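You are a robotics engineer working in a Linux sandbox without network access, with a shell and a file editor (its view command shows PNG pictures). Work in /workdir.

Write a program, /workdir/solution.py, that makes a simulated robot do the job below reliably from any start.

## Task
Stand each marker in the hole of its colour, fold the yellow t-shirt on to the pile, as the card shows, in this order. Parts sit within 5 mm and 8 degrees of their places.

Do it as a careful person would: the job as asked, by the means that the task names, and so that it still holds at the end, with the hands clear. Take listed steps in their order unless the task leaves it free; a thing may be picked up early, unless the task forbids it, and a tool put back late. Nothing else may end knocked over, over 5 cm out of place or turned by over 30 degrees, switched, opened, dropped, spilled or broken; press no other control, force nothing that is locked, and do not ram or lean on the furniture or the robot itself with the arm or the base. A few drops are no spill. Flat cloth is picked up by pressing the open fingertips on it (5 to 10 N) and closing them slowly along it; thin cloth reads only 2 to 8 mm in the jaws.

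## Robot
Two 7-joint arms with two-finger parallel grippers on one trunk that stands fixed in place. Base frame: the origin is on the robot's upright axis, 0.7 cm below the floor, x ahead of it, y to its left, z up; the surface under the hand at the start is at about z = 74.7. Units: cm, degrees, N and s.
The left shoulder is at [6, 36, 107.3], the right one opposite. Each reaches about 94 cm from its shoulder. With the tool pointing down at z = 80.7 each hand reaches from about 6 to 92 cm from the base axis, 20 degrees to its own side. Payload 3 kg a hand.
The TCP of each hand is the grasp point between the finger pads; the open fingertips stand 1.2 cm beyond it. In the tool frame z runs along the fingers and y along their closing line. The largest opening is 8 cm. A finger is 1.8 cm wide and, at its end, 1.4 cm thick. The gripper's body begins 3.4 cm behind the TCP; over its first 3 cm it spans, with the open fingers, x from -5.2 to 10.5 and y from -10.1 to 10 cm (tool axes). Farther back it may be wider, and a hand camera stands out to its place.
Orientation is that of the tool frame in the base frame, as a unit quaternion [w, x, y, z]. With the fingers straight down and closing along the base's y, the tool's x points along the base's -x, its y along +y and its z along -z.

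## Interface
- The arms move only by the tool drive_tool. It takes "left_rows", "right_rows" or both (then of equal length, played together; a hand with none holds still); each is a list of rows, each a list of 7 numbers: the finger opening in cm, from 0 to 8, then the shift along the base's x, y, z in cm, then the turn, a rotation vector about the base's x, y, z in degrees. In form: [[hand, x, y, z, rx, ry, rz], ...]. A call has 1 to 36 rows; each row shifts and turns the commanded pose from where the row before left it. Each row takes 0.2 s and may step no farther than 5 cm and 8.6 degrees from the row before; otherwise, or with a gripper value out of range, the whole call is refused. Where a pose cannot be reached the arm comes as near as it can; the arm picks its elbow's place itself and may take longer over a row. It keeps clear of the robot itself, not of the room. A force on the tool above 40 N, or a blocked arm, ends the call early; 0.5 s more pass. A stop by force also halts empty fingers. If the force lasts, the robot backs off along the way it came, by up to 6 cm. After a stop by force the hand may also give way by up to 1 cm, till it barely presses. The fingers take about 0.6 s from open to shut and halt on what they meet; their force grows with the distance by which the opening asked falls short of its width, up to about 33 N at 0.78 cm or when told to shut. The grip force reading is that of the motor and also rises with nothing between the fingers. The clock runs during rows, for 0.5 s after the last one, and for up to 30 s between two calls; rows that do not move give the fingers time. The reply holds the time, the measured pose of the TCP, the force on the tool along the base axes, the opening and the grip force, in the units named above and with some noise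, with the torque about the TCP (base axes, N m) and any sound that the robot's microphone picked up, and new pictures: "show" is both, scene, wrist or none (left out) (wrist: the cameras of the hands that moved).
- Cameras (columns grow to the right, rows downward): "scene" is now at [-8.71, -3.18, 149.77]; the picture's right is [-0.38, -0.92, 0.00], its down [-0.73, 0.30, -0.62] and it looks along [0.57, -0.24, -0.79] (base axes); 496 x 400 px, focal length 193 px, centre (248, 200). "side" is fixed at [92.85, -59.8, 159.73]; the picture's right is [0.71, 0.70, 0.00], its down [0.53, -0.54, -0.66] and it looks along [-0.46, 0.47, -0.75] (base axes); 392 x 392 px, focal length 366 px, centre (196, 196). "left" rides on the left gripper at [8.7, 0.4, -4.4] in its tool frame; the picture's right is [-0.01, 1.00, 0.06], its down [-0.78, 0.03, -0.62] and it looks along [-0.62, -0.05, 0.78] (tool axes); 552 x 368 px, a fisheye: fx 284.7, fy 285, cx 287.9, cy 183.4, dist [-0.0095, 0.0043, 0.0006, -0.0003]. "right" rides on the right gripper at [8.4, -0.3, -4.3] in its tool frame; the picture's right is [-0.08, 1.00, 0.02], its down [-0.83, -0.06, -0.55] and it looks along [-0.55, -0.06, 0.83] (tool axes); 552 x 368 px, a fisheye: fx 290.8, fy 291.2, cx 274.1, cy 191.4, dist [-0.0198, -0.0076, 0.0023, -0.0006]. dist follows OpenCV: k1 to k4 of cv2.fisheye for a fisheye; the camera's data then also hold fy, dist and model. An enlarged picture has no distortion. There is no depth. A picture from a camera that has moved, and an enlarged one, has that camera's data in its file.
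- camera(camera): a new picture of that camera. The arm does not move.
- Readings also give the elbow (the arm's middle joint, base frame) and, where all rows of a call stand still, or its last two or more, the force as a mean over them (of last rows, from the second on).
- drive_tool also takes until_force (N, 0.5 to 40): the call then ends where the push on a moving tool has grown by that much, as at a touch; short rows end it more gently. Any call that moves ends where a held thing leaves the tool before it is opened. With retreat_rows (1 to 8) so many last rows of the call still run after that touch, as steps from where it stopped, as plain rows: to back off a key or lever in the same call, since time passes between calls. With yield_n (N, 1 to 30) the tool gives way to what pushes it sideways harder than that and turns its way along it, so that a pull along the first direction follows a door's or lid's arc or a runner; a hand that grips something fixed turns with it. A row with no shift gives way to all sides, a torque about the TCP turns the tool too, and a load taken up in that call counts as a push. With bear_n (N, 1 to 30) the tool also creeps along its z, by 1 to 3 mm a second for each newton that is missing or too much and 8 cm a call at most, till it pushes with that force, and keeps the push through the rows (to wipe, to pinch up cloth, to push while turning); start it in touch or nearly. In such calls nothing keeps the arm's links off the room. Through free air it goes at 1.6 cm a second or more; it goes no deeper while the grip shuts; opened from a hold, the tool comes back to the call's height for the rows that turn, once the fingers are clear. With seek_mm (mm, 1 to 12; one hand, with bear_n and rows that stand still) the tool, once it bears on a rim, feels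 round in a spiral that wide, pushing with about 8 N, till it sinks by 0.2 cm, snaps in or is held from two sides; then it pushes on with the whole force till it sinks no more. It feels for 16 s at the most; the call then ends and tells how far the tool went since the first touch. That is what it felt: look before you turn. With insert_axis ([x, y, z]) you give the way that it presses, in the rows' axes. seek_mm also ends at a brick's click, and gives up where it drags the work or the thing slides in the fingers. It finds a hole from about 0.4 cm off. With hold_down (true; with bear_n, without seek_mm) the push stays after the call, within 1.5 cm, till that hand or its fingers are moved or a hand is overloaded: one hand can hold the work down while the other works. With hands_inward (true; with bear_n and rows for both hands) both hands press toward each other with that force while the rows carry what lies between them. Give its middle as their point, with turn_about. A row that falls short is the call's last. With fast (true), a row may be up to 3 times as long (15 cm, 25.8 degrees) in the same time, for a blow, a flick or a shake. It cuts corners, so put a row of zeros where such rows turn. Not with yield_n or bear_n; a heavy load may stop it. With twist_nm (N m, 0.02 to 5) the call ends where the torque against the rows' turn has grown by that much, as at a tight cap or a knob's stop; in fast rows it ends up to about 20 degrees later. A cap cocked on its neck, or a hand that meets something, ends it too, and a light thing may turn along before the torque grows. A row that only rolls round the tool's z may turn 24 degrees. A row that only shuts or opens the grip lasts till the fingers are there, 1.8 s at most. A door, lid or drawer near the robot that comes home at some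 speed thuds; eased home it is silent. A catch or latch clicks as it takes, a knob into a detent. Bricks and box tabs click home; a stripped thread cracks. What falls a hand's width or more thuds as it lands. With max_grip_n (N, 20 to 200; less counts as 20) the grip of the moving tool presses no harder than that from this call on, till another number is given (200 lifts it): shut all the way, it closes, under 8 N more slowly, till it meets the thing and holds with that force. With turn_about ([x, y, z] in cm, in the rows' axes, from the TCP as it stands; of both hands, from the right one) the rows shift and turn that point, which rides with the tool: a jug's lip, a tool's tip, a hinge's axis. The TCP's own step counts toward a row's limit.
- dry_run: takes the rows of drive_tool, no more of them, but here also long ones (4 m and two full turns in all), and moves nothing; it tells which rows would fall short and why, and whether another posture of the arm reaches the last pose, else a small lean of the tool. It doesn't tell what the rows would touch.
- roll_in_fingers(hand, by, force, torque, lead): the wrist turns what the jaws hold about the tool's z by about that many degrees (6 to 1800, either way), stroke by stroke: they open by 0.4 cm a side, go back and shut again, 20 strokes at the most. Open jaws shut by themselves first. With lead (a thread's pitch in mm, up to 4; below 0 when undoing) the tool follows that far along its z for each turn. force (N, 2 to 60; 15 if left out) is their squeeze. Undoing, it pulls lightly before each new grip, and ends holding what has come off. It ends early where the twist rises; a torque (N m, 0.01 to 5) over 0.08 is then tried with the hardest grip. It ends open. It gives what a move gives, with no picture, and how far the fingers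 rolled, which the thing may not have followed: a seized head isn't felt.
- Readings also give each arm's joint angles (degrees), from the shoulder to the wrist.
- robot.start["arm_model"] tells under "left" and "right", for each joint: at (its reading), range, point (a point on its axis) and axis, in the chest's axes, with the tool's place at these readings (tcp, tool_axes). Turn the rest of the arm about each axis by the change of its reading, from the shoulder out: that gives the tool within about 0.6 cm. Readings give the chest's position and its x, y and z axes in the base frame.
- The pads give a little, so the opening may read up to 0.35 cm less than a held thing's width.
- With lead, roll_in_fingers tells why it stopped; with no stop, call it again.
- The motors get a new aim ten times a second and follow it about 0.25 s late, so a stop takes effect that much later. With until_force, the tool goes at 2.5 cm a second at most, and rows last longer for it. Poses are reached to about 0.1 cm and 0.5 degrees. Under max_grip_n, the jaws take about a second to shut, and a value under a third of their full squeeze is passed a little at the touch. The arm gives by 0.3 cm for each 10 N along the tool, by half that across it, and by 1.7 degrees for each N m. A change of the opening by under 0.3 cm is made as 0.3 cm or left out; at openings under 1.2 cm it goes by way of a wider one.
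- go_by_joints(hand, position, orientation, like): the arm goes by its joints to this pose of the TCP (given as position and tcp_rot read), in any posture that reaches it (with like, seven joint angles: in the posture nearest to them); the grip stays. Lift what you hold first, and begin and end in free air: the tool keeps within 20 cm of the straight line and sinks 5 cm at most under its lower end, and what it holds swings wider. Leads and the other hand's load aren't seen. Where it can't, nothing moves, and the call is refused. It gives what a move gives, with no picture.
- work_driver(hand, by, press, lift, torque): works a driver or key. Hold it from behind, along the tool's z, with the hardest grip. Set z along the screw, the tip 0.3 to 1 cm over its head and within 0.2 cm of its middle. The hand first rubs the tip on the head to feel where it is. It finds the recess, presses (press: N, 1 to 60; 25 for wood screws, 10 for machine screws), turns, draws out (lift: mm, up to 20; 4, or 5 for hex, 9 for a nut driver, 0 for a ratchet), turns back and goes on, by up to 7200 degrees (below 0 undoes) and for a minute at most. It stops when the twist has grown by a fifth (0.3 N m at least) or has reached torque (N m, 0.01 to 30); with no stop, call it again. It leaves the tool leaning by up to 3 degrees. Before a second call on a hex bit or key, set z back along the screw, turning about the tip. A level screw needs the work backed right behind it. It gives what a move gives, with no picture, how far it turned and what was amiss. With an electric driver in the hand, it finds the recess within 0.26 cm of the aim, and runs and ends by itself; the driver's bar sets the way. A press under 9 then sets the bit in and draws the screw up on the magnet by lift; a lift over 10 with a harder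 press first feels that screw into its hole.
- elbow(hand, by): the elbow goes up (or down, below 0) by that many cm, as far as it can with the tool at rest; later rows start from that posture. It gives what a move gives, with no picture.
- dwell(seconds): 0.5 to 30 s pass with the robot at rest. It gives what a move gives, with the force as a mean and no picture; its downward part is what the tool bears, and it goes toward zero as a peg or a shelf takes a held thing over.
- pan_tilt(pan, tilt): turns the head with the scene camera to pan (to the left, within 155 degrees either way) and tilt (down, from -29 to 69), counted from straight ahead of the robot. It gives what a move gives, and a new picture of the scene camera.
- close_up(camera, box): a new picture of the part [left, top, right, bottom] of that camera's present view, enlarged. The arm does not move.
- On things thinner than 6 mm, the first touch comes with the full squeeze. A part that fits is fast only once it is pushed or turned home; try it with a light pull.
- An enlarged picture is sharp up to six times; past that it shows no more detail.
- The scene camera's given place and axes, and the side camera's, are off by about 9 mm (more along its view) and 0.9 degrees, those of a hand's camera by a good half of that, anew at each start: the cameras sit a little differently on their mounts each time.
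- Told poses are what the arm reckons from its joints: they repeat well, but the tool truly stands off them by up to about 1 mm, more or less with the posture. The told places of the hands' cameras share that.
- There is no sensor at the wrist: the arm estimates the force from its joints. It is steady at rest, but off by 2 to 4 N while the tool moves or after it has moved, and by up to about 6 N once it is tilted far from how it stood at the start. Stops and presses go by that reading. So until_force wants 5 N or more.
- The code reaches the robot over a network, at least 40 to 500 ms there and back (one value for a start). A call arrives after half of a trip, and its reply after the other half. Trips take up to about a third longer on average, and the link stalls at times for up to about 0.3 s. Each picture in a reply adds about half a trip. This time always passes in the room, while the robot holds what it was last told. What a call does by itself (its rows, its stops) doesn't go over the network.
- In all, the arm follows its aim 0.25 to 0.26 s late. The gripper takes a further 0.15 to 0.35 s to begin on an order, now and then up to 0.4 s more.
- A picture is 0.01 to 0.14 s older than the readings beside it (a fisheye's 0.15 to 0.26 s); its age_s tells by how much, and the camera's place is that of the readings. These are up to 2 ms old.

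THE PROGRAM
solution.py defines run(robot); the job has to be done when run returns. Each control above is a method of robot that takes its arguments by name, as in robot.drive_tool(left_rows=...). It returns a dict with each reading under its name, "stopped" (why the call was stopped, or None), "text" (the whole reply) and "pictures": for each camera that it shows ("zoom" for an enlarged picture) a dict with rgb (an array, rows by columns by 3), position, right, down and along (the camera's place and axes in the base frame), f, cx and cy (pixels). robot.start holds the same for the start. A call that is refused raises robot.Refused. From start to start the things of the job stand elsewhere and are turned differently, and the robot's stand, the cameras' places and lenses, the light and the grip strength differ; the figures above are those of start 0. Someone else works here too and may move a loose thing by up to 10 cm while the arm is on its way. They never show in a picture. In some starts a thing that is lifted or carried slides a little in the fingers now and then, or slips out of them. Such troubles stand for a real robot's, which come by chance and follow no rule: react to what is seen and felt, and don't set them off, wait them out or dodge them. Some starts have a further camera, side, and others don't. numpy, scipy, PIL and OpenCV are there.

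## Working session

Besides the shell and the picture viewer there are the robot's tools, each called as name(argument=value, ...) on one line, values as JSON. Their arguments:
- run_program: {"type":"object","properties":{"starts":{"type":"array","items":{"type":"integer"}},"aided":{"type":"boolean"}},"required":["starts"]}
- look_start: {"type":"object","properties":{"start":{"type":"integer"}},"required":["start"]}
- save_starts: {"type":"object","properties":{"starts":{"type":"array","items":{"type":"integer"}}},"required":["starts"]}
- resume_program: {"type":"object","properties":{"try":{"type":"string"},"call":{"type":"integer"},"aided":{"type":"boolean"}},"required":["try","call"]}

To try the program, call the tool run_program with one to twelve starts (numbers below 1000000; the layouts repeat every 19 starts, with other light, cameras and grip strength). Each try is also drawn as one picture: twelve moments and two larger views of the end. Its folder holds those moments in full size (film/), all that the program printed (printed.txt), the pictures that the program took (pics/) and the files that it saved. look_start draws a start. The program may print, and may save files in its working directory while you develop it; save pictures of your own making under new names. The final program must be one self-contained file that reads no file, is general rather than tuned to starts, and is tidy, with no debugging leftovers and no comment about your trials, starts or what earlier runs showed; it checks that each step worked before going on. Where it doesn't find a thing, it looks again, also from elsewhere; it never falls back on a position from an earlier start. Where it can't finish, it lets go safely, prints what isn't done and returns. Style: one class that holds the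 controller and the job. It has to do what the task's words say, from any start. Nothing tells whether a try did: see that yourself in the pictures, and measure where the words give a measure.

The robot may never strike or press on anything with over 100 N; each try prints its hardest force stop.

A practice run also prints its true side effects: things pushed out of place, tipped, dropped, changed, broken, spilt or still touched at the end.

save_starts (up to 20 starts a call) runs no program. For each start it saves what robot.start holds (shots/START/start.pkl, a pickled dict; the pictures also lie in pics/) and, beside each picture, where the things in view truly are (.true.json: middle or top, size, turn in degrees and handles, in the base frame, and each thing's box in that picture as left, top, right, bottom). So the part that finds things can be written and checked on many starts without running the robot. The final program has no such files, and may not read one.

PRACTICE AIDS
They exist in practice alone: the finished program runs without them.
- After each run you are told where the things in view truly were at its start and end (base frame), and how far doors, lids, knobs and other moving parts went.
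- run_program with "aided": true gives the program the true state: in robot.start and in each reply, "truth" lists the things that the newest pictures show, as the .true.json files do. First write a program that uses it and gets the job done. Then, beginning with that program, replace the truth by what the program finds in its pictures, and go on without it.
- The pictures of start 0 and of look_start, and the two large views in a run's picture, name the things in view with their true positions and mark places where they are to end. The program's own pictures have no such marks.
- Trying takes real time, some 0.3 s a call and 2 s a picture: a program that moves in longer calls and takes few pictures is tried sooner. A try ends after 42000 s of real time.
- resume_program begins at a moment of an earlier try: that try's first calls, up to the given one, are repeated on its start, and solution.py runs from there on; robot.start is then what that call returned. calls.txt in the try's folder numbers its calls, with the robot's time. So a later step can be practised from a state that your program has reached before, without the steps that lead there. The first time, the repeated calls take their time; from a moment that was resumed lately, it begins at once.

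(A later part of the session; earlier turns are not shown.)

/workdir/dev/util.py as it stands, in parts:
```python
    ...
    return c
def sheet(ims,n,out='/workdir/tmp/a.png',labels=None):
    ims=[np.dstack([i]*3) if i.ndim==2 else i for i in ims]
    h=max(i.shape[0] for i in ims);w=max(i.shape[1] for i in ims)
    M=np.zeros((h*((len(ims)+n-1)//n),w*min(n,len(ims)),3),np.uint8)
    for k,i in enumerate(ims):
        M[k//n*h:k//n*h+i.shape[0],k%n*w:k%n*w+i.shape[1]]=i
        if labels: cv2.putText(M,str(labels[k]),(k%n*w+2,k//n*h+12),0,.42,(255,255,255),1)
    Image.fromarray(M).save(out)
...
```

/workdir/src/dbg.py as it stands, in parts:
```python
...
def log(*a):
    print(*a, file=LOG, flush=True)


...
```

```bash
cd /workdir; cat vs.py; fs=""; for s in 100 101 102 104 105 107 108 111 112 113 115; do fs="$fs $(ls runs/041_start$s/v*square_up.png | tail -1)"; done; python3 - $fs <<'E'
import sys,cv2,numpy as np
ims=[]
for f in sys.argv[1:]:
    im=cv2.imread(f); h,w=im.shape[:2]; im=im[h//2-85:h//2+85,w//2-85:w//2+85]; im=cv2.resize(im,None,fx=2,fy=2,interpolation=cv2.INTER_CUBIC)
    cv2.putText(im,f.split('start')[1][:3],(4,18),0,.6,(0,0,0),2); ims.append(im)
ims.append(ims[0]*0)
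cv2.imwrite('tmp/a.png',np.vstack([np.hstack(ims[i:i+4]) for i in range(0,12,4)]))
E
```

```text
import sys,glob
sys.path.insert(0,'/workdir/dev')
from util import *
# vs.py scale ncol pattern...
sc=float(sys.argv[1]); n=int(sys.argv[2]); fs=sys.argv[3:]
def get(f):
    im=np.array(Image.open(f).convert('RGB'))
    if im.shape[0]==380 and 'top' not in f: c=im.shape[1]//2; im=im[45:345,c-150:c+150]
    elif im.shape[1]==380: im=cv2.resize(im,None,fx=300/380,fy=300/380,interpolation=cv2.INTER_AREA)
    return cv2.resize(im,None,fx=sc,fy=sc,interpolation=cv2.INTER_AREA if sc<1 else cv2.INTER_CUBIC)
sheet([get(f) for f in fs],n,labels=[f.split('/')[1].split('_',1)[1].replace('start','s')+' '+f.split('/')[-1][1:-4].replace('spread_','').replace('fold_','') for f in fs])
```

View /workdir/tmp/a.png

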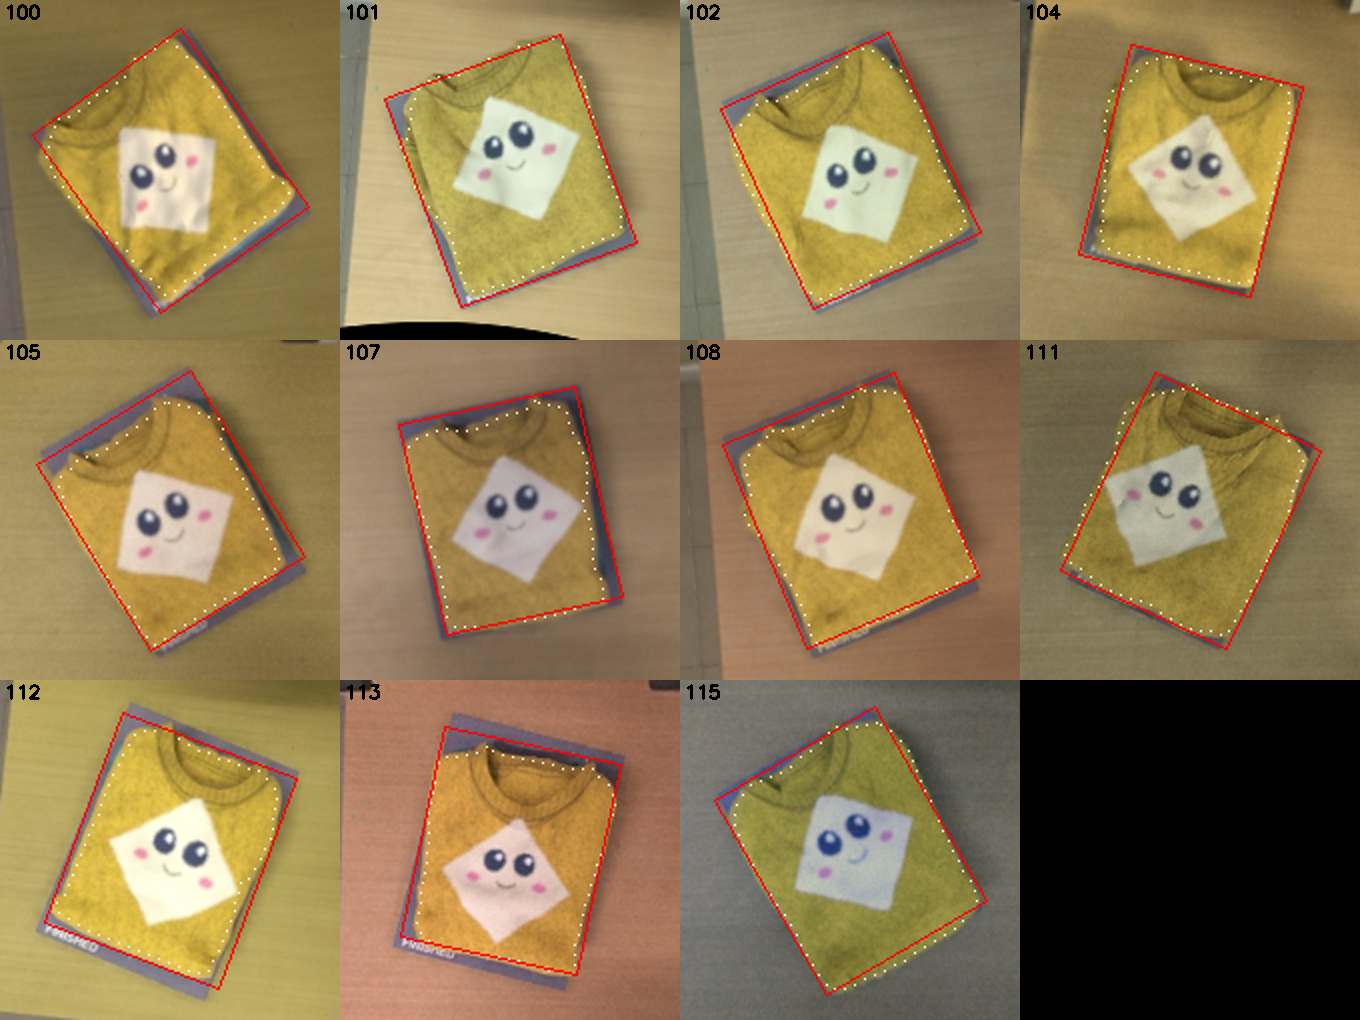

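```bash
cd /workdir; n=$(grep -n "PUT_DOWN the hands" runs/041_start110/log.txt | cut -d: -f1); sed -n "$((n-32)),$((n+2))p" runs/041_start110/log.txt | cut -c1-420; echo; n=$(grep -n "PUT_DOWN the hands" runs/041_start111/log.txt | cut -d: -f1); sed -n "$((n-14)),$((n+2))p" runs/041_start111/log.txt | cut -c1-520
```

```text
#285 t=862.1 real=5601 camera hand_picture<hand_picture<from_above 
#286 t=865.2 real=5603 drive_tool travel<park<from_above r[29.87, -48.01, 119.98] F[-1.4, -0.1, -1.4] gap7.98 q[-27, -54, 0, 144, 0, 90, -27] 
above look_at_strip 717 False {'name': 'yellow t-shirt', 'centre': [49.1, -14.2, 74.0], 'corners': [[33.6, -25.9, 74.6], [48.9, -34.2, 74.7], [66.4, 1.2, 73.4], [55.1, 9.3, 74.5]], 'top_z': 76.9, 'own_corners': [[57.7, 4.7, 74.2], [62.3, 1.6, 76.3], [42.5, -23.0, 74.7], [38.3, -15.8, 74.9]], 'lies_open': 0.52, 'neck': [38.9, -31.7, 73.4]}
box [ 50.35 -13.23] [61.44 43.66 17.69]
#287 t=871.7 real=5619 drive_tool travel<come_to<pinch l[54.46, 7.17, 75.88] F[-0.1, -3.0, 13.5] gap4.39 q[22, 35, 7, 125, -16, 16, 14] r[64.33, -0.39, 75.16] F[-0.8, 2.1, 2.1] gap4.37 q[18, 59, 12, 76, 11, 61, -132] 
#288 t=885.3 real=5781 drive_tool gather<pinch<pinch l[54.37, 7.36, 75.9] F[1.7, -0.5, 6.8] gap0.44 q[21, 34, 8, 125, -16, 17, 13] r[64.18, -0.34, 74.95] F[-0.7, 0.3, 7.5] gap0.42 q[18, 59, 12, 76, 10, 61, -132] 
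pinch True {'left': array([ 54.49,   7.33,  75.55, -28.56,  -4.6 ,   0.  ,   4.4 ]), 'right': array([ 64.39,  -0.42,  75.15, 151.44, -24.6 ,   0.  ,   4.4 ])} [0.44, 0.42]
#289 t=889.9 real=5833 drive_tool carry<fold_over<fold_hem_up l[35.64, -26.49, 77.06] F[-0.1, -0.3, -1.1] gap0.44 q[82, 48, -19, 106, -20, 8, 64] r[47.5, -30.57, 77.53] F[0.7, 1.5, 1.4] gap0.39 q[-23, 26, 19, 139, 49, 42, -204] 
#290 t=897.1 real=5891 drive_tool let_go<fold_over<fold_hem_up l[34.2, -29.06, 92.57] F[-0.2, -2.2, -2.0] gap3.56 q[83, 31, -17, 106, -19, 25, 59] r[46.05, -33.33, 92.68] F[1.2, 0.7, 0.0] gap3.48 q[-27, -1, 17, 145, 43, 63, -194] 
#291 t=903.3 real=5895 drive_tool travel<park<let_go l[29.89, 48.15, 119.72] F[-0.4, 0.0, -0.8] gap8.01 q[46, -77, -34, 140, -36, 110, 23] r[29.85, -48.0, 119.67] F[-1.0, 3.2, -0.6] gap7.77 q[-73, -64, 26, 143, 24, 97, -58] 
#292 t=906.0 real=5897 go_by_joints unwind<park<let_go l[30.05, 47.98, 120.02] F[-0.1, -0.9, 0.8] gap8.01 q[-25, -53, -1, 144, -1, 90, -26] 
#293 t=908.2 real=5899 go_by_joints unwind<park<let_go r[30.01, -47.99, 119.97] F[-1.8, 2.1, -1.2] gap7.77 q[-26, -53, -1, 144, 0, 90, -26] 
#294 t=913.2 real=5902 drive_tool travel<from_above<shirt_from_above l[50.5, -22.74, 105.44] F[0.3, 1.2, -0.9] gap8.01 q[22, 49, 45, 61, -11, 82, 55] 
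#295 t=913.2 real=5903 camera hand_picture<hand_picture<from_above 
above fold_hem_up 370 False {'name': 'yellow t-shirt', 'centre': [45.0, -22.0, 74.5], 'corners': [[34.3, -27.3, 74.3], [50.5, -34.1, 74.7], [57.6, -18.1, 74.2], [40.4, -10.4, 74.3]], 'top_z': 77.6, 'own_corners': [[39.2, -29.9, 75.4], [43.1, -31.5, 75.4], [42.4, -24.0, 74.3], [37.4, -17.7, 74.7]], 'lies_open': 0.27, 'neck': [40.1, -32.5, 73.3]}
box [ 45.06 -23.03] [65.94 21.41 18.24]
#296 t=917.0 real=5905 drive_tool travel<from_above<look_at_pile l[61.92, 18.86, 105.46] F[1.5, 2.7, -0.1] gap8.01 q[-19, 31, 44, 84, -10, 98, 26] 
#297 t=917.0 real=5906 camera hand_picture<hand_picture<from_above 
pile namespace(middle=array([55.89, 16.82]), angle=0.0, length=21.71999740600586, width=17.760000228881836, rims={0: np.float64(14.15999870300293), 90: np.float64(12.880000114440918), -90: np.float64(9.480000114440918)}) middle [ 52.6  -16.16]
#298 t=920.9 real=5908 drive_tool travel<from_above<shirt_from_above l[50.63, -22.97, 105.42] F[-0.8, 0.2, -0.9] gap8.01 q[20, 48, 47, 64, -12, 79, 55] 
#299 t=920.9 real=5909 camera hand_picture<hand_picture<from_above 
above take_packet 370 False {'name': 'yellow t-shirt', 'centre': [45.0, -22.0, 74.5], 'corners': [[34.3, -27.3, 74.3], [50.5, -34.1, 74.7], [57.6, -18.1, 74.2], [40.4, -10.4, 74.3]], 'top_z': 77.6, 'own_corners': [[39.2, -29.9, 75.4], [43.1, -31.5, 75.4], [42.4, -24.0, 74.3], [37.4, -17.7, 74.7]], 'lies_open': 0.27, 'neck': [40.1, -32.5, 73.3]}
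box [ 45.03 -22.98] [65.94 21.43 18.21]
#300 t=929.1 real=5923 drive_tool travel<come_to<pinch l[42.47, -11.81, 75.43] F[-1.2, 1.4, 0.5] gap4.39 q[28, 42, 18, 119, -51, 8, 65] r[55.0, -17.53, 75.4] F[-0.4, 1.6, 1.7] gap4.37 q[-17, 44, 37, 116, -33, 49, -116] 
#301 t=933.8 real=5982 drive_tool gather<pinch<pinch l[42.46, -12.06, 75.02] F[-0.5, -0.3, 7.2] gap0.81 q[28, 43, 18, 118, -51, 7, 64] r[54.94, -17.59, 75.1] F[-1.5, 0.2, 9.1] gap0.86 q[-17, 44, 36, 116, -33, 48, -115] 
pinch True {'left': array([ 42.4 , -11.93,  75.35, -24.06, -12.86, -10.  ,   4.4 ]), 'right': array([ 55.01, -17.57,  75.35, 155.94, -12.86,  10.  ,   4.4 ])} [0.81, 0.86]
#302 t=937.6 real=6029 drive_tool carry<take_packet<lay_on_pile l[42.17, -15.22, 103.87] F[1.2, -3.1, -2.4] gap0.73 q[7, 14, 49, 116, -15, 42, 8] r[49.45, -26.95, 103.74] F[-0.2, 1.1, 0.1] gap0.7 q[-113, 24, 123, 137, -7, 61, -106] 
#303 t=941.8 real=6078 drive_tool carry<lay_on_pile<fold_shirt l[68.81, 24.11, 103.37] F[-0.4, -2.9, -1.1] gap0.73 q[-28, 15, 39, 113, 1, 43, -80] r[68.62, 9.82, 103.23] F[0.8, 5.5, -0.6] gap0.7 q[-112, -46, 131, 75, 44, 60, -74] 
#304 t=945.2 real=6124 drive_tool carry<lay_on_pile<fold_shirt l[51.39, 24.07, 83.93] F[-0.5, -3.8, -2.0] gap0.7 q[-18, 16, 27, 154, -12, -9, -69] r[51.19, 9.83, 83.82] F[0.3, 3.3, -0.3] gap0.7 q[-91, -42, 140, 116, 60, 18, -83] STOP stopped in row 15 (left hand): the arm was blocked (arm near the other arm); the commanded pose is now the measured one
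   TEXT left joints allow a turn about the tool's z of: [200.0, 0.0] | right joints allow a turn about the tool's z of: [0.0, -150.0] | stops so far: 1 | stopped in row 15 (left hand): the arm was blocked (arm near the other arm); the commanded pose is now the measured one
#305 t=946.1 real=6137 elbow raise_elbows<carry<lay_on_pile l[51.46, 24.05, 83.98] F[-0.7, -3.6, -2.0] gap0.7 q[-19, 16, 28, 154, -12, -9, -69] 
#306 t=947.5 real=6156 elbow raise_elbows<carry<lay_on_pile r[51.26, 9.77, 83.85] F[0.8, 4.1, -0.8] gap0.7 q[-111, -34, 160, 120, 27, 8, -61] 
PUT_DOWN the hands could not carry the t-shirt all the way
#307 t=950.2 real=6181 drive_tool let_go<put_down<put_down l[51.44, 24.12, 93.15] F[-0.9, 0.4, -1.6] gap3.51 q[-94, 13, 102, 155, -24, 8, -59] r[51.25, 9.76, 93.13] F[0.1, 3.8, -0.7] gap3.48 q[-97, -25, 143, 121, 25, 19, -59] 
#308 t=954.6 real=6184 drive_tool travel<park<let_go l[29.97, 48.07, 120.01] F[-1.2, -0.1, -0.3] gap8.01 q[-141, 73, 147, 141, -33, 106, 18] r[30.13, -48.11, 120.0] F[-1.2, 2.7, -1.3] gap7.98 q[-137, 75, 146, 140, -35, 108, 20] 

#145 t=296.9 real=925 drive_tool travel<come_to<pinch l[35.21, 50.56, 77.96] F[1.0, -0.9, -0.3] gap3.0 q[-20, 11, -9, 163, -34, 12, -34] r[52.33, 36.42, 77.97] F[-0.9, 1.0, -0.1] gap3.39 q[41, 83, 39, 42, -57, 43, -151] 
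#146 t=297.9 real=938 drive_tool travel<come_to<pinch l[35.21, 50.65, 76.35] F[0.6, -2.2, 0.5] gap3.0 q[-18, 15, -12, 161, -38, 9, -31] r[52.26, 36.37, 76.36] F[-0.7, -0.7, 0.8] gap3.39 q[43, 86, 39, 39, -56, 43, -152] 
#147 t=305.9 real=1101 drive_tool gather<pinch<pinch l[35.15, 50.59, 75.91] F[0.5, -5.3, 5.7] gap0.23 q[-18, 16, -12, 161, -38, 8, -31] r[52.6, 36.81, 75.91] F[-1.5, -0.9, 7.8] gap0.32 q[49, 92, 36, 25, -48, 45, -159] 
pinch True {'left': array([ 35.12,  50.5 ,  76.29, -38.59,   8.97,   0.  ,   3.  ]), 'right': array([ 52.29,  36.44,  76.29, 228.31,  24.  ,   0.  ,   3.4 ])} [0.23, 0.32]
#148 t=307.0 real=1125 drive_tool carry<hang_up<spread_by_hem l[35.1, 50.65, 78.98] F[1.7, -1.4, -2.4] gap0.23 q[-26, 8, -2, 162, -24, 17, -43] r[52.46, 36.46, 76.25] F[-1.7, -0.1, 0.5] gap0.32 q[50, 91, 32, 24, -47, 48, -153] 
   TEXT right hand out of reach, approached as far as the arm can: row 2 (row 2: the arm is stretched; short by 0.8 cm and 5.0 degrees) | left joints allow a turn about the tool's z of: [180.0, -200.0] | right joints allow a turn about the tool's z of: [280.0, -50.0]
#149 t=308.3 real=1147 drive_tool carry<hang_up<spread_by_hem l[35.11, 50.6, 82.51] F[0.6, -0.8, -3.3] gap0.23 q[-26, 0, 0, 164, -16, 25, -50] r[52.37, 36.41, 78.16] F[-1.0, 1.4, 0.2] gap0.32 q[52, 87, 27, 26, -43, 51, -148] 
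   TEXT right hand out of reach, approached as far as the arm can: row 2 (row 2: the arm is stretched; short by 1.9 cm and 6.0 degrees) | left joints allow a turn about the tool's z of: [150.0, -160.0] | right joints allow a turn about the tool's z of: [270.0, -60.0]
#150 t=309.9 real=1174 drive_tool carry<hang_up<spread_by_hem l[35.15, 50.58, 84.28] F[2.2, -2.3, -1.2] gap0.23 q[-26, -4, 0, 164, -12, 29, -53] r[52.36, 36.26, 79.41] F[0.0, -0.5, 0.3] gap0.32 q[55, 84, 13, 28, -27, 52, -147] 
   TEXT right hand out of reach, approached as far as the arm can: row 1 (row 1: the arm is stretched; short by 1.3 cm and 3.0 degrees) | left joints allow a turn about the tool's z of: [150.0, -170.0] | right joints allow a turn about the tool's z of: [270.0, -60.0]
#151 t=310.8 real=1188 drive_tool carry<hang_up<spread_by_hem l[35.33, 50.41, 86.22] F[1.9, -2.2, -0.7] gap0.23 q[-25, -8, 0, 164, -10, 32, -55] r[52.33, 35.98, 81.35] F[-1.0, -0.3, 0.3] gap0.32 q[56, 84, 12, 25, -26, 57, -144] 
   TEXT right hand out of reach, approached as far as the arm can: row 1 (row 1: the arm is stretched; short by 1.0 cm and 2.0 degrees) | left joints allow a turn about the tool's z of: [160.0, -180.0] | right joints allow a turn about the tool's z of: [270.0, -60.0]
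#152 t=311.9 real=1203 drive_tool carry<hang_up<spread_by_hem l[35.92, 49.89, 89.32] F[0.2, -1.8, -2.3] gap0.23 q[-24, -14, 0, 164, -8, 37, -58] r[52.26, 35.35, 83.7] F[-1.3, 0.4, 1.2] gap0.32 q[57, 81, 9, 25, -24, 62, -139] 
   TEXT right hand out of reach, approached as far as the arm can: row 2 (row 2: the arm is stretched; short by 2.3 cm and 6.0 degrees) | left joints allow a turn about the tool's z of: [160.0, -190.0] | right joints allow a turn about the tool's z of: [260.0, -70.0]
PUT_DOWN the hands could not carry the t-shirt all the way
#153 t=317.7 real=1293 drive_tool put_down<put_down<spread_shirt l[44.88, 28.45, 84.25] F[-1.4, 1.0, -2.1] gap0.23 q[-15, 6, 25, 152, -5, 31, -27] r[61.25, 13.98, 84.28] F[0.0, 0.5, 0.4] gap0.3 q[38, 45, 5, 92, -24, 29, -145] 
#154 t=319.9 real=1328 drive_tool let_go<put_down<put_down l[44.84, 28.5, 94.22] F[1.6, -1.3, -0.6] gap3.52 q[-14, -11, 25, 150, 6, 49, -35] r[61.26, 13.98, 94.29] F[-1.2, 0.5, 0.2] gap3.49 q[35, 35, 9, 92, -22, 38, -148] 
```

```bash
cd /workdir; ls runs/041_start110/v*; python3 vs.py 0.75 6 $(ls runs/041_start110/v* | grep -v -E "hang|far_ends|free_f")
```

```text
runs/041_start110/v126_free_fingers.png
runs/041_start110/v127_spread_shirt.png
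runs/041_start110/v131_hang.png
runs/041_start110/v133_spread_by_far_ends.png
runs/041_start110/v141_spread_shirt.png
runs/041_start110/v151_spread_shirt.png
runs/041_start110/v155_hang.png
runs/041_start110/v158_spread_by_far_ends.png
runs/041_start110/v167_spread_shirt.png
runs/041_start110/v176_spread_shirt.png
runs/041_start110/v180_hang.png
runs/041_start110/v183_spread_by_far_ends.png
runs/041_start110/v193_spread_shirt.png
runs/041_start110/v203_spread_shirt.png
runs/041_start110/v212_spread_shirt.png
runs/041_start110/v222_spread_shirt.png
runs/041_start110/v226_hang.png
runs/041_start110/v228_spread_by_far_ends.png
runs/041_start110/v236_spread_shirt.png
runs/041_start110/v245_spread_shirt.png
runs/041_start110/v250_hang.png
runs/041_start110/v255_spread_by_hem.png
runs/041_start110/v262_hang.png
runs/041_start110/v267_spread_shirt.png
runs/041_start110/v274_fold_sides.png
runs/041_start110/v283_look_at_strip.png
runs/041_start110/v286_look_at_strip.png
runs/041_start110/v295_fold_hem_up.png
runs/041_start110/v299_take_packet.png
runs/041_start110/v317_hang.png
runs/041_start110/v327_free_fingers.png
```

View /workdir/tmp/a.png

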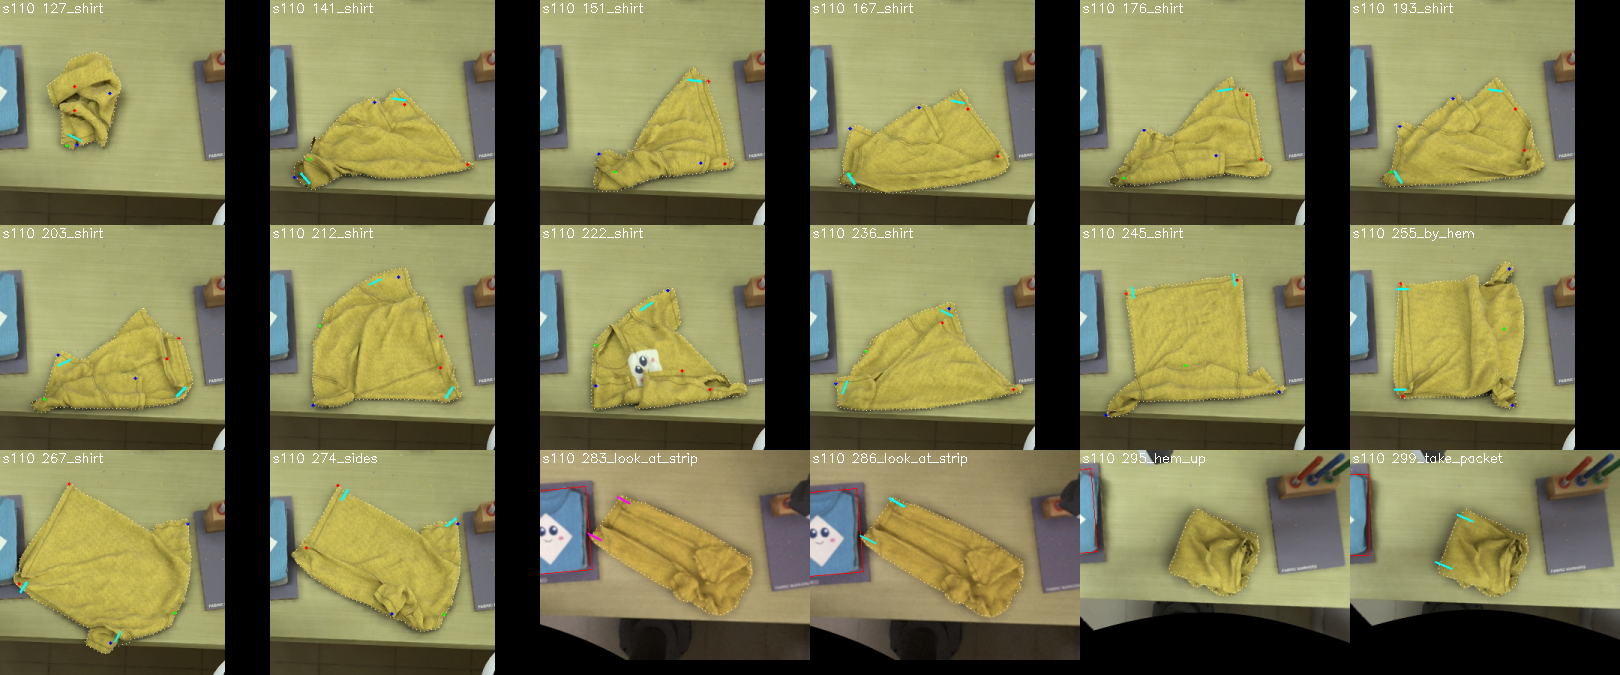

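```bash
cd /workdir; python3 - <<'E'
import re,glob,collections,numpy as np
cnt=collections.Counter(); tot=collections.Counter()
for f in sorted(glob.glob('runs/03[0-4]_*/log.txt')+glob.glob('runs/041_*/log.txt')):
    last={}
    for l in open(f):
        if not l.startswith('#'): continue
        who=l.split()[4] if len(l.split())>4 else ''
        for m in re.finditer(r' ([lr])\[([^\]]*)\] F\[[^\]]*\] gap\S+ q\[([^\]]*)\]',l):
            q=np.array(eval('['+m[3]+']')); p=np.array(eval('['+m[2]+']')); fl=abs(q[2])>90
            tot[who,m[1]]+=1
            if fl and not last.get(m[1]): cnt[who,m[1]]+=1
            last[m[1]]=fl
            if 'take_packet' in who and 'carry' in who and f>'runs/034':
                print(f[5:17],m[1],p,round(np.hypot(p[0]-6,p[1]-(36 if m[1]=='l' else -36))),q[:4], end='\n' if m[1]=='r' else '   ')
for k,v in cnt.most_common(): print(k,v,tot[k])
E
grep -h "STOP" runs/041_*/log.txt runs/034_*/log.txt | grep -v "as much as was asked" | cut -c1-330
```

```text
034_start100 l [ 34.11   7.56 104.06] 40 [ 34 -30  11 155]   034_start100 r [ 39.68  -5.82 103.96] 45 [ 15 -17  23 141]
034_start101 l [ 40.47   7.25 105.12] 45 [ -3 -26  39 145]   034_start101 r [ 43.54  -6.14 105.04] 48 [  7 -14  27 137]
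034_start102 l [ 35.29   6.95 105.47] 41 [-81  46 127 150]   034_start102 r [ 39.9   -7.17 105.42] 45 [ 16 -19  20 142]
034_start102 l [ 32.1    7.19 105.38] 39 [  6 -42  39 154]   034_start102 r [ 35.5   -5.87 105.43] 42 [  6 -29  34 146]
034_start105 l [ 35.22  -6.74 104.16] 52 [ 59  -9  -4 138]   034_start105 r [ 41.46 -17.54 104.15] 40 [  8 -23  13 146]
034_start107 l [ 41.65  -5.42 104.83] 55 [-51  23 101 130]   034_start107 r [ 43.38 -18.16 104.77] 41 [ -2 -25  22 147]
034_start110 l [ 43.79 -17.4  103.64] 65 [  6  18  51 115]   034_start110 r [ 50.7  -27.89 103.69] 45 [-10  -9  13 134]
034_start112 l [ 43.23   8.32 104.07] 46 [  7 -18  27 143]   034_start112 r [ 45.41  -6.12 103.98] 49 [ -2 -11  35 135]
034_start112 l [ 39.97   6.39 104.  ] 45 [ -2 -25  40 146]   034_start112 r [ 41.91  -6.39 103.89] 47 [  9 -16  27 141]
034_start113 l [ 40.69  -0.29 104.71] 50 [101 -20 -54 140]   034_start113 r [ 48.41 -10.71 104.63] 49 [  4  -7  22 129]
034_start116 l [ 34.11   1.88 104.47] 44 [ -3 -32  49 146]   034_start116 r [ 35.53 -12.34 104.5 ] 38 [ 11 -34  23 154]
041_start100 l [ 32.29   3.76 104.16] 42 [ 32 -28  18 154]   041_start100 r [ 35.67  -8.56 104.18] 40 [  0 -32  37 150]
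041_start101 l [ 42.25   7.33 105.19] 46 [-84  35 122 144]   041_start101 r [ 46.47  -5.19 105.11] 51 [ 13  -7  20 131]
041_start102 l [ 36.68   2.27 105.2 ] 46 [ 62 -21 -16 148]   041_start102 r [ 42.22  -9.49 105.27] 45 [ 14 -17  17 140]
041_start104 l [ 43.59 -10.81 103.86] 60 [ 16   4  36 125]   041_start104 r [ 50.54 -21.25 103.86] 47 [-31 -11  42 132]
041_start105 l [ 36.75  -5.44 104.16] 52 [ 70 -10 -17 139]   041_start105 r [ 43.33 -16.06 104.16] 42 [  5 -19  17 142]
041_start107 l [ 42.05  -9.26 104.55] 58 [-35  24  89 124]   041_start107 r [ 43.93 -21.76 104.67] 41 [ 10 -24   4 148]
041_start108 l [ 38.58  -2.21 104.03] 50 [ 78 -13 -29 141]   041_start108 r [ 45.46 -12.98 103.92] 46 [  6 -13  18 137]
041_start110 l [ 42.17 -15.22 103.87] 63 [  7  14  49 116]   041_start110 r [ 49.45 -26.95 103.74] 44 [-113   24  123  137]
041_start111 l [ 39.78  12.89 105.19] 41 [ -4 -32  34 150]   041_start111 r [ 42.22  -0.91 105.11] 50 [ 15 -10  26 134]
041_start112 l [ 41.49   8.45 103.97] 45 [-95  29 131 147]   041_start112 r [ 43.82  -4.19 103.82] 49 [-10 -13  46 136]
041_start113 l [ 39.31   0.2  104.86] 49 [113 -33 -64 140]   041_start113 r [ 45.73 -10.34 104.74] 47 [  8 -11  19 134]
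041_start115 l [ 31.99 -12.13 104.76] 55 [-37  24 101 130]   041_start115 r [ 34.42 -25.51 104.71] 30 [ 16 -44  -2 162]
('travel<come_to<pinch', 'r') 49 683
('travel<come_to<pinch', 'l') 26 685
('travel<park<let_go', 'l') 16 545
('travel<park<look_at_markers', 'r') 14 257
('travel<park<let_go', 'r') 12 534
('travel<park<pat', 'r') 11 14
('travel<pinch<pinch', 'l') 10 97
('carry<lay_out<spread_by_hem', 'r') 10 102
('let_go<lay_out<spread_ends', 'l') 8 147
('carry<take_packet<lay_on_pile', 'l') 7 38
('carry<lay_out<spread_by_hem', 'l') 7 102
('let_go<lay_on_pile<fold_shirt', 'l') 6 37
('let_go<fold_over<fold_side', 'r') 5 96
('travel<pinch<pinch', 'r') 3 94
('carry<lay_on_pile<fold_shirt', 'l') 3 86
('carry<lay_out<spread_ends', 'l') 3 153
('carry<fold_over<fold_hem_up', 'l') 3 49
('let_go<fold_over<fold_hem_up', 'r') 3 51
('carry<spread_by_far_ends<spread_shirt', 'l') 2 60
('let_go<pinch<pinch', 'r') 2 92
('carry<take_packet<lay_on_pile', 'r') 2 38
('carry<hang_up<spread_by_sleeves', 'l') 2 69
('let_go<trail_down<spread_by_far_ends', 'l') 2 20
('let_go<put_down<put_down', 'r') 1 13
('travel<feel_table<survey', 'r') 1 63
('let_go<fold_over<fold_hem_up', 'l') 1 51
('survey<run<<module>', 'l') 1 60
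('travel<from_above<view', 'l') 1 40
('come_to<draw_board<slide_pile', 'l') 1 2
('carry<spread_by_hem<spread_shirt', 'l') 1 70
('travel<from_above<shirt_from_above', 'l') 1 175
('let_go<lay_out<spread_ends', 'r') 1 147
('carry<hang_up<spread_by_hem', 'r') 1 106
('travel<come_to<pat', 'l') 1 42
('draw_apart<spread_ends<spread_by_far_ends', 'l') 1 125
('carry<fold_over<fold_side', 'r') 1 96
('let_go<put_down<put_down', 'l') 1 9
('travel<come_to<pat', 'r') 1 58
#204 t=560.5 real=2684 drive_tool gather<pinch<pinch l[37.12, 6.51, 75.39] F[0.5, 2.5, 3.3] gap1.14 q[5, 31, 38, 150, 36, -7, -60] r[43.29, -4.35, 75.14] F[0.4, 0.3, 6.7] gap1.21 q[9, 34, 26, 131, 0, 28, -90] STOP stopped in row 10 (right hand): the held thing left the tool; the commanded pose is now the measured one
#229 t=615.4 real=3296 drive_tool gather<pinch<pinch l[46.04, 10.26, 76.41] F[2.2, 1.6, 4.2] gap1.44 q[-14, 35, 34, 142, -33, 4, -6] r[53.97, 0.37, 76.41] F[-0.2, -0.7, 5.7] gap1.18 q[22, 43, 14, 105, 4, 45, -100] STOP stopped in row 10 (left hand): the held thing left the tool; the commanded pose is now the measured one
#200 t=526.8 real=2955 drive_tool travel<come_to<pinch l[52.33, 23.49, 89.55] F[0.1, 2.5, -2.9] gap3.93 q[-21, 5, 41, 150, 48, 6, -66] r[63.06, 15.08, 89.44] F[1.2, -0.9, -1.9] gap3.76 q[25, 55, 27, 64, -21, 66, -91] STOP stopped in row 22 (left hand): the arm was blocked (arm near the other arm); the commanded pose is now the m
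#220 t=620.9 real=3394 drive_tool slide_board<slide_board<slide_pile l[44.66, 45.09, 74.88] F[-0.1, 0.3, 0.0] gap8.01 q[-5, 23, -5, 146, 84, 20, -148] STOP stopped in row 7 (left hand): the force on the tool passed its limit at 59 N (the readings are from after the stop); the commanded pose is now the mea
#223 t=637.8 real=3522 drive_tool slide_board<slide_board<slide_pile l[57.98, 25.21, 74.82] F[1.8, -1.9, -0.2] gap8.01 q[7, 43, 12, 106, -36, 64, -19] STOP stopped in row 8 (left hand): the force on the tool passed its limit at 40 N (the readings are from after the stop); the commanded pose is now the mea
#272 t=794.8 real=4537 drive_tool draw_apart<spread_ends<spread_by_sleeves l[49.3, 18.64, 113.07] F[1.3, -1.3, -0.3] gap0.0 q[0, -18, 20, 128, 6, 69, -73] r[49.3, -21.53, 112.91] F[0.1, 1.6, -1.6] gap0.37 q[39, -19, -19, 129, -6, 69, -66] STOP stopped in row 10 (left hand): the held thing left the tool; the commanded pose is now
#304 t=945.2 real=6124 drive_tool carry<lay_on_pile<fold_shirt l[51.39, 24.07, 83.93] F[-0.5, -3.8, -2.0] gap0.7 q[-18, 16, 27, 154, -12, -9, -69] r[51.19, 9.83, 83.82] F[0.3, 3.3, -0.3] gap0.7 q[-91, -42, 140, 116, 60, 18, -83] STOP stopped in row 15 (left hand): the arm was blocked (arm near the other arm); the commanded pose 
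#160 t=341.6 real=1479 drive_tool gather<pinch<pinch l[67.88, 14.76, 75.42] F[-0.8, 1.2, 1.0] gap0.0 q[6, 47, 14, 100, -18, 35, -138] STOP stopped in row 9 (left hand): the force on the tool passed its limit at 40 N (the readings are from after the stop); the commanded pose is now the mea
#187 t=432.9 real=2605 drive_tool draw_apart<spread_ends<spread_by_sleeves l[52.93, 40.2, 113.93] F[0.5, -2.0, -1.3] gap0.0 q[0, -16, -5, 126, -1, 70, -94] r[52.95, 2.14, 113.91] F[-1.7, 2.0, 0.2] gap0.4 q[-26, 24, 76, 97, -24, 78, -35] STOP stopped in row 12 (left hand): the held thing left the tool; the commanded pose is now t
#323 t=936.2 real=5527 drive_tool gather<pinch<pinch l[44.82, 14.88, 76.18] F[0.6, -1.9, 3.0] gap1.24 q[-5, 27, 29, 146, 18, 10, -66] r[50.12, 2.25, 76.1] F[-1.3, -0.5, 6.8] gap0.82 q[21, 40, 18, 113, 5, 36, -82] STOP stopped in row 10 (left hand): the held thing left the tool; the commanded pose is now the measured one
#218 t=591.3 real=2740 drive_tool gather<pinch<pinch l[40.24, 4.08, 75.94] F[0.6, -0.7, 4.9] gap1.14 q[27, 29, 12, 149, -5, -14, 14] r[51.15, -1.25, 76.01] F[1.1, 1.5, 4.7] gap1.04 q[26, 40, 10, 108, 2, 48, -122] STOP stopped in row 10 (right hand): the held thing left the tool; the commanded pose is now the measured one
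#171 t=414.0 real=1777 drive_tool draw_apart<spread_ends<spread_by_sleeves l[50.3, 3.88, 113.43] F[0.6, 1.5, -1.1] gap0.22 q[20, -2, 15, 112, 0, 70, -54] r[50.13, -41.19, 113.44] F[-0.6, 3.5, 0.7] gap0.0 q[-7, -20, 0, 131, 0, 70, -96] STOP stopped in row 12 (right hand): the held thing left the tool; the commanded pose is now th
#281 t=857.0 real=5051 drive_tool gather<pinch<pinch l[37.27, -10.23, 75.71] F[0.7, 0.0, 3.0] gap1.51 q[4, 49, 41, 124, -54, 17, 15] r[42.08, -22.63, 75.77] F[-1.7, 3.2, 1.9] gap1.37 q[21, 21, -1, 148, 32, 25, -121] STOP stopped in row 10 (right hand): the held thing left the tool; the commanded pose is now the measured one
#159 t=379.6 real=1406 drive_tool travel<come_to<pinch l[48.95, 31.45, 91.68] F[0.0, 2.7, 0.7] gap2.98 q[18, -4, -12, 150, -2, 34, -131] r[23.7, 17.63, 91.23] F[1.2, -0.4, -0.2] gap2.99 q[-43, -39, 111, 121, 46, 54, 8] STOP stopped in row 21 (left hand): the arm was blocked (arm near the other arm); the commanded pose is now the
#165 t=400.6 real=1421 drive_tool travel<come_to<pinch l[49.13, 30.99, 91.65] F[0.5, 2.9, 0.6] gap3.38 q[18, -4, -12, 149, -2, 35, -131] r[23.94, 17.43, 91.64] F[1.1, 0.0, -0.3] gap3.55 q[-42, -40, 109, 121, 48, 55, 7] STOP stopped in row 21 (left hand): the arm was blocked (arm near the other arm); the commanded pose is now the
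#171 t=421.1 real=1436 drive_tool travel<come_to<pinch l[49.34, 30.67, 91.74] F[-2.0, -0.2, 0.3] gap3.98 q[18, -4, -11, 149, -2, 35, -131] r[24.07, 17.25, 91.46] F[1.6, 0.0, -1.1] gap3.69 q[-42, -40, 109, 121, 48, 55, 7] STOP stopped in row 21 (left hand): the arm was blocked (arm near the other arm); the commanded pose is now t
#268 t=777.6 real=3376 drive_tool draw_board<draw_board<slide_pile l[50.5, 42.92, 75.25] F[-1.2, 0.3, 3.3] gap7.79 q[-10, 28, 0, 133, 12, 36, -167] STOP stopped in row 3 (left hand): the force on the tool passed its limit at 40 N (the readings are from after the stop); the commanded pose is now the mea
#248 t=679.8 real=3685 drive_tool draw_board<draw_board<slide_pile l[74.77, 49.76, 75.69] F[1.2, -0.1, 4.7] gap8.0 q[-43, 67, 44, 77, -47, 62, -151] STOP stopped in row 23 (left hand): the force on the tool passed its limit at 69 N (the readings are from after the stop); the commanded pose is now the me
#214 t=564.0 real=2752 drive_tool draw_board<draw_board<slide_pile l[54.15, 48.47, 76.54] F[0.0, 0.7, 1.4] gap7.99 q[-30, 33, 14, 123, -8, 44, -165] STOP stopped in row 11 (left hand): the force on the tool passed its limit at 40 N (the readings are from after the stop); the commanded pose is now the me
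#216 t=566.1 real=2759 drive_tool draw_board<draw_board<slide_pile l[54.2, 48.52, 76.56] F[1.0, 1.1, 0.2] gap7.99 q[-30, 33, 14, 122, -8, 44, -165] STOP stopped in row 2 (left hand): the force on the tool passed its limit at 40 N (the readings are from after the stop); the commanded pose is now the mea
#225 t=588.3 real=2802 drive_tool draw_board<draw_board<slide_pile l[54.08, 48.22, 76.55] F[-0.3, 2.3, 0.0] gap7.99 q[-32, 32, 16, 123, -9, 43, -164] STOP stopped in row 3 (left hand): the force on the tool passed its limit at 40 N (the readings are from after the stop); the commanded pose is now the mea
#243 t=636.5 real=3001 drive_tool gather<pinch<pinch l[38.08, 9.7, 76.49] F[0.1, 2.1, 3.1] gap1.06 q[-4, 29, 27, 152, -41, -4, 7] r[47.56, -1.61, 76.54] F[1.9, -0.9, 0.5] gap1.39 q[23, 35, 14, 120, 5, 37, -98] STOP stopped in row 10 (left hand): the held thing left the tool; the commanded pose is now the measured one
#313 t=816.6 real=3905 drive_tool draw_board<draw_board<slide_pile l[50.68, 44.74, 76.51] F[1.2, 1.2, -0.2] gap7.99 q[-24, 28, 11, 132, -3, 39, -167] STOP stopped in row 4 (left hand): the force on the tool passed its limit at 40 N (the readings are from after the stop); the commanded pose is now the mea
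#405 t=1134.0 real=5487 drive_tool draw_board<draw_board<slide_pile l[52.61, 47.74, 76.58] F[0.6, 1.5, 1.5] gap7.99 q[-28, 30, 12, 127, -5, 41, -166] STOP stopped in row 4 (left hand): the force on the tool passed its limit at 40 N (the readings are from after the stop); the commanded pose is now the mea
#423 t=1181.0 real=5576 drive_tool gather<pinch<pinch l[36.39, 9.81, 76.54] F[0.4, 1.8, 4.4] gap0.89 q[4, 24, 32, 155, 12, 0, -40] r[43.25, -1.66, 76.58] F[0.8, -1.6, 4.9] gap1.09 q[8, 34, 29, 129, 6, 30, -94] STOP stopped in row 10 (left hand): the held thing left the tool; the commanded pose is now the measured one
#226 t=631.0 real=3278 drive_tool draw_board<draw_board<slide_pile l[65.89, 34.83, 75.31] F[-0.6, 1.4, 0.9] gap7.79 q[-27, 50, 29, 100, -18, 53, -139] STOP stopped in row 7 (left hand): the force on the tool passed its limit at 40 N (the readings are from after the stop); the commanded pose is now the mea
#219 t=496.0 real=2010 drive_tool travel<come_to<pinch l[63.83, 9.51, 75.67] F[0.7, -1.2, 1.0] gap2.98 q[27, 43, -2, 105, 2, 31, -140] r[35.86, 4.38, 75.71] F[-1.1, -0.3, -0.3] gap2.88 q[-62, -57, 121, 128, 77, 47, -11] STOP stopped in row 30 (left hand): the force on the tool passed its limit at 40 N (the readings are from afte
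#249 t=609.3 real=2674 drive_tool gather<pinch<pinch l[47.5, -3.82, 75.84] F[1.7, 0.1, 2.9] gap1.33 q[-7, 51, 43, 121, -42, 22, -12] r[51.07, -15.85, 75.82] F[0.0, -0.2, 3.7] gap1.15 q[4, 31, 17, 130, 11, 31, -99] STOP stopped in row 10 (right hand): the held thing left the tool; the commanded pose is now the measured one
#148 t=306.0 real=1064 drive_tool draw_apart<spread_ends<spread_by_far_ends l[53.48, 6.95, 112.71] F[-0.6, -0.8, -2.2] gap0.44 q[-6, -1, 37, 111, 1, 70, -59] r[53.28, -37.6, 112.72] F[0.2, 1.3, -0.8] gap0.0 q[3, -15, -4, 127, -1, 68, -90] STOP stopped in row 22 (right hand): the held thing left the tool; the commanded pose is no
#213 t=544.8 real=3175 drive_tool gather<pinch<pinch l[52.97, 6.52, 74.95] F[1.2, -1.1, -0.3] gap2.6 q[25, 35, 6, 126, -15, 15, 19] r[64.3, 1.46, 74.99] F[-0.4, 0.8, 3.6] gap1.61 q[20, 62, 11, 70, 10, 65, -133] STOP stopped in row 9 (left hand): the force on the tool passed its limit at 49 N (the readings are from after the stop
#171 t=414.0 real=2100 drive_tool draw_apart<spread_ends<spread_by_sleeves l[52.97, 42.32, 113.95] F[0.0, -0.9, -1.6] gap0.0 q[-55, -21, 42, 124, 14, 72, -110] r[52.92, 0.2, 113.92] F[-0.9, -0.1, -0.8] gap0.38 q[-8, 9, 49, 101, -8, 74, -47] STOP stopped in row 11 (left hand): the held thing left the tool; the commanded pose is n
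#358 t=1079.6 real=5231 drive_tool draw_board<draw_board<slide_pile l[65.36, 38.31, 74.76] F[-0.3, 1.3, 1.9] gap7.99 q[-17, 56, 27, 86, -43, 78, -14] STOP stopped in row 10 (left hand): the force on the tool passed its limit at 45 N (the readings are from after the stop); the commanded pose is now the me
#367 t=1100.6 real=5260 drive_tool draw_board<draw_board<slide_pile l[65.57, 38.67, 74.78] F[1.4, 3.3, 4.2] gap7.97 q[-16, 56, 25, 86, -43, 78, -16] STOP stopped in row 8 (left hand): the force on the tool passed its limit at 45 N (the readings are from after the stop); the commanded pose is now the mea
#376 t=1121.5 real=5287 drive_tool draw_board<draw_board<slide_pile l[65.16, 38.1, 74.8] F[-6.5, 2.3, 6.8] gap7.91 q[-15, 55, 24, 87, -41, 77, -16] STOP stopped in row 7 (left hand): the force on the tool passed its limit at 50 N (the readings are from after the stop); the commanded pose is now the mea
#385 t=1142.0 real=5318 drive_tool draw_board<draw_board<slide_pile l[65.79, 38.94, 74.77] F[0.3, 0.4, 4.0] gap7.99 q[-15, 55, 23, 86, -41, 77, -17] STOP stopped in row 7 (left hand): the force on the tool passed its limit at 50 N (the readings are from after the stop); the commanded pose is now the mea
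#223 t=630.7 real=2840 drive_tool gather<pinch<pinch l[39.81, 2.77, 75.96] F[1.3, -1.5, 5.7] gap1.17 q[49, 30, -12, 146, -35, -17, 57] r[52.54, -0.5, 75.92] F[-0.1, 1.1, 4.9] gap1.01 q[26, 43, 11, 103, -4, 52, -127] STOP stopped in row 10 (left hand): the held thing left the tool; the commanded pose is now the measured one
#196 t=519.2 real=1956 drive_tool travel<come_to<pinch l[63.08, -21.04, 76.14] F[0.7, -0.3, -0.8] gap2.95 q[33, 70, 23, 61, -57, 45, -102] r[38.7, -39.76, 75.74] F[-1.3, -0.1, 3.9] gap2.99 q[-36, 19, 23, 156, -41, 22, 6] STOP stopped in row 32 (right hand): the force on the tool passed its limit at 40 N (the readings are from af
#194 t=557.7 real=2594 drive_tool gather<pinch<pinch l[40.26, 3.0, 75.57] F[0.7, 0.0, 3.5] gap1.31 q[2, 34, 33, 141, -12, 10, -38] r[43.07, -10.81, 75.55] F[-1.4, -0.3, 3.1] gap1.22 q[12, 27, 18, 140, 18, 21, -91] STOP stopped in row 10 (right hand): the held thing left the tool; the commanded pose is now the measured one
```

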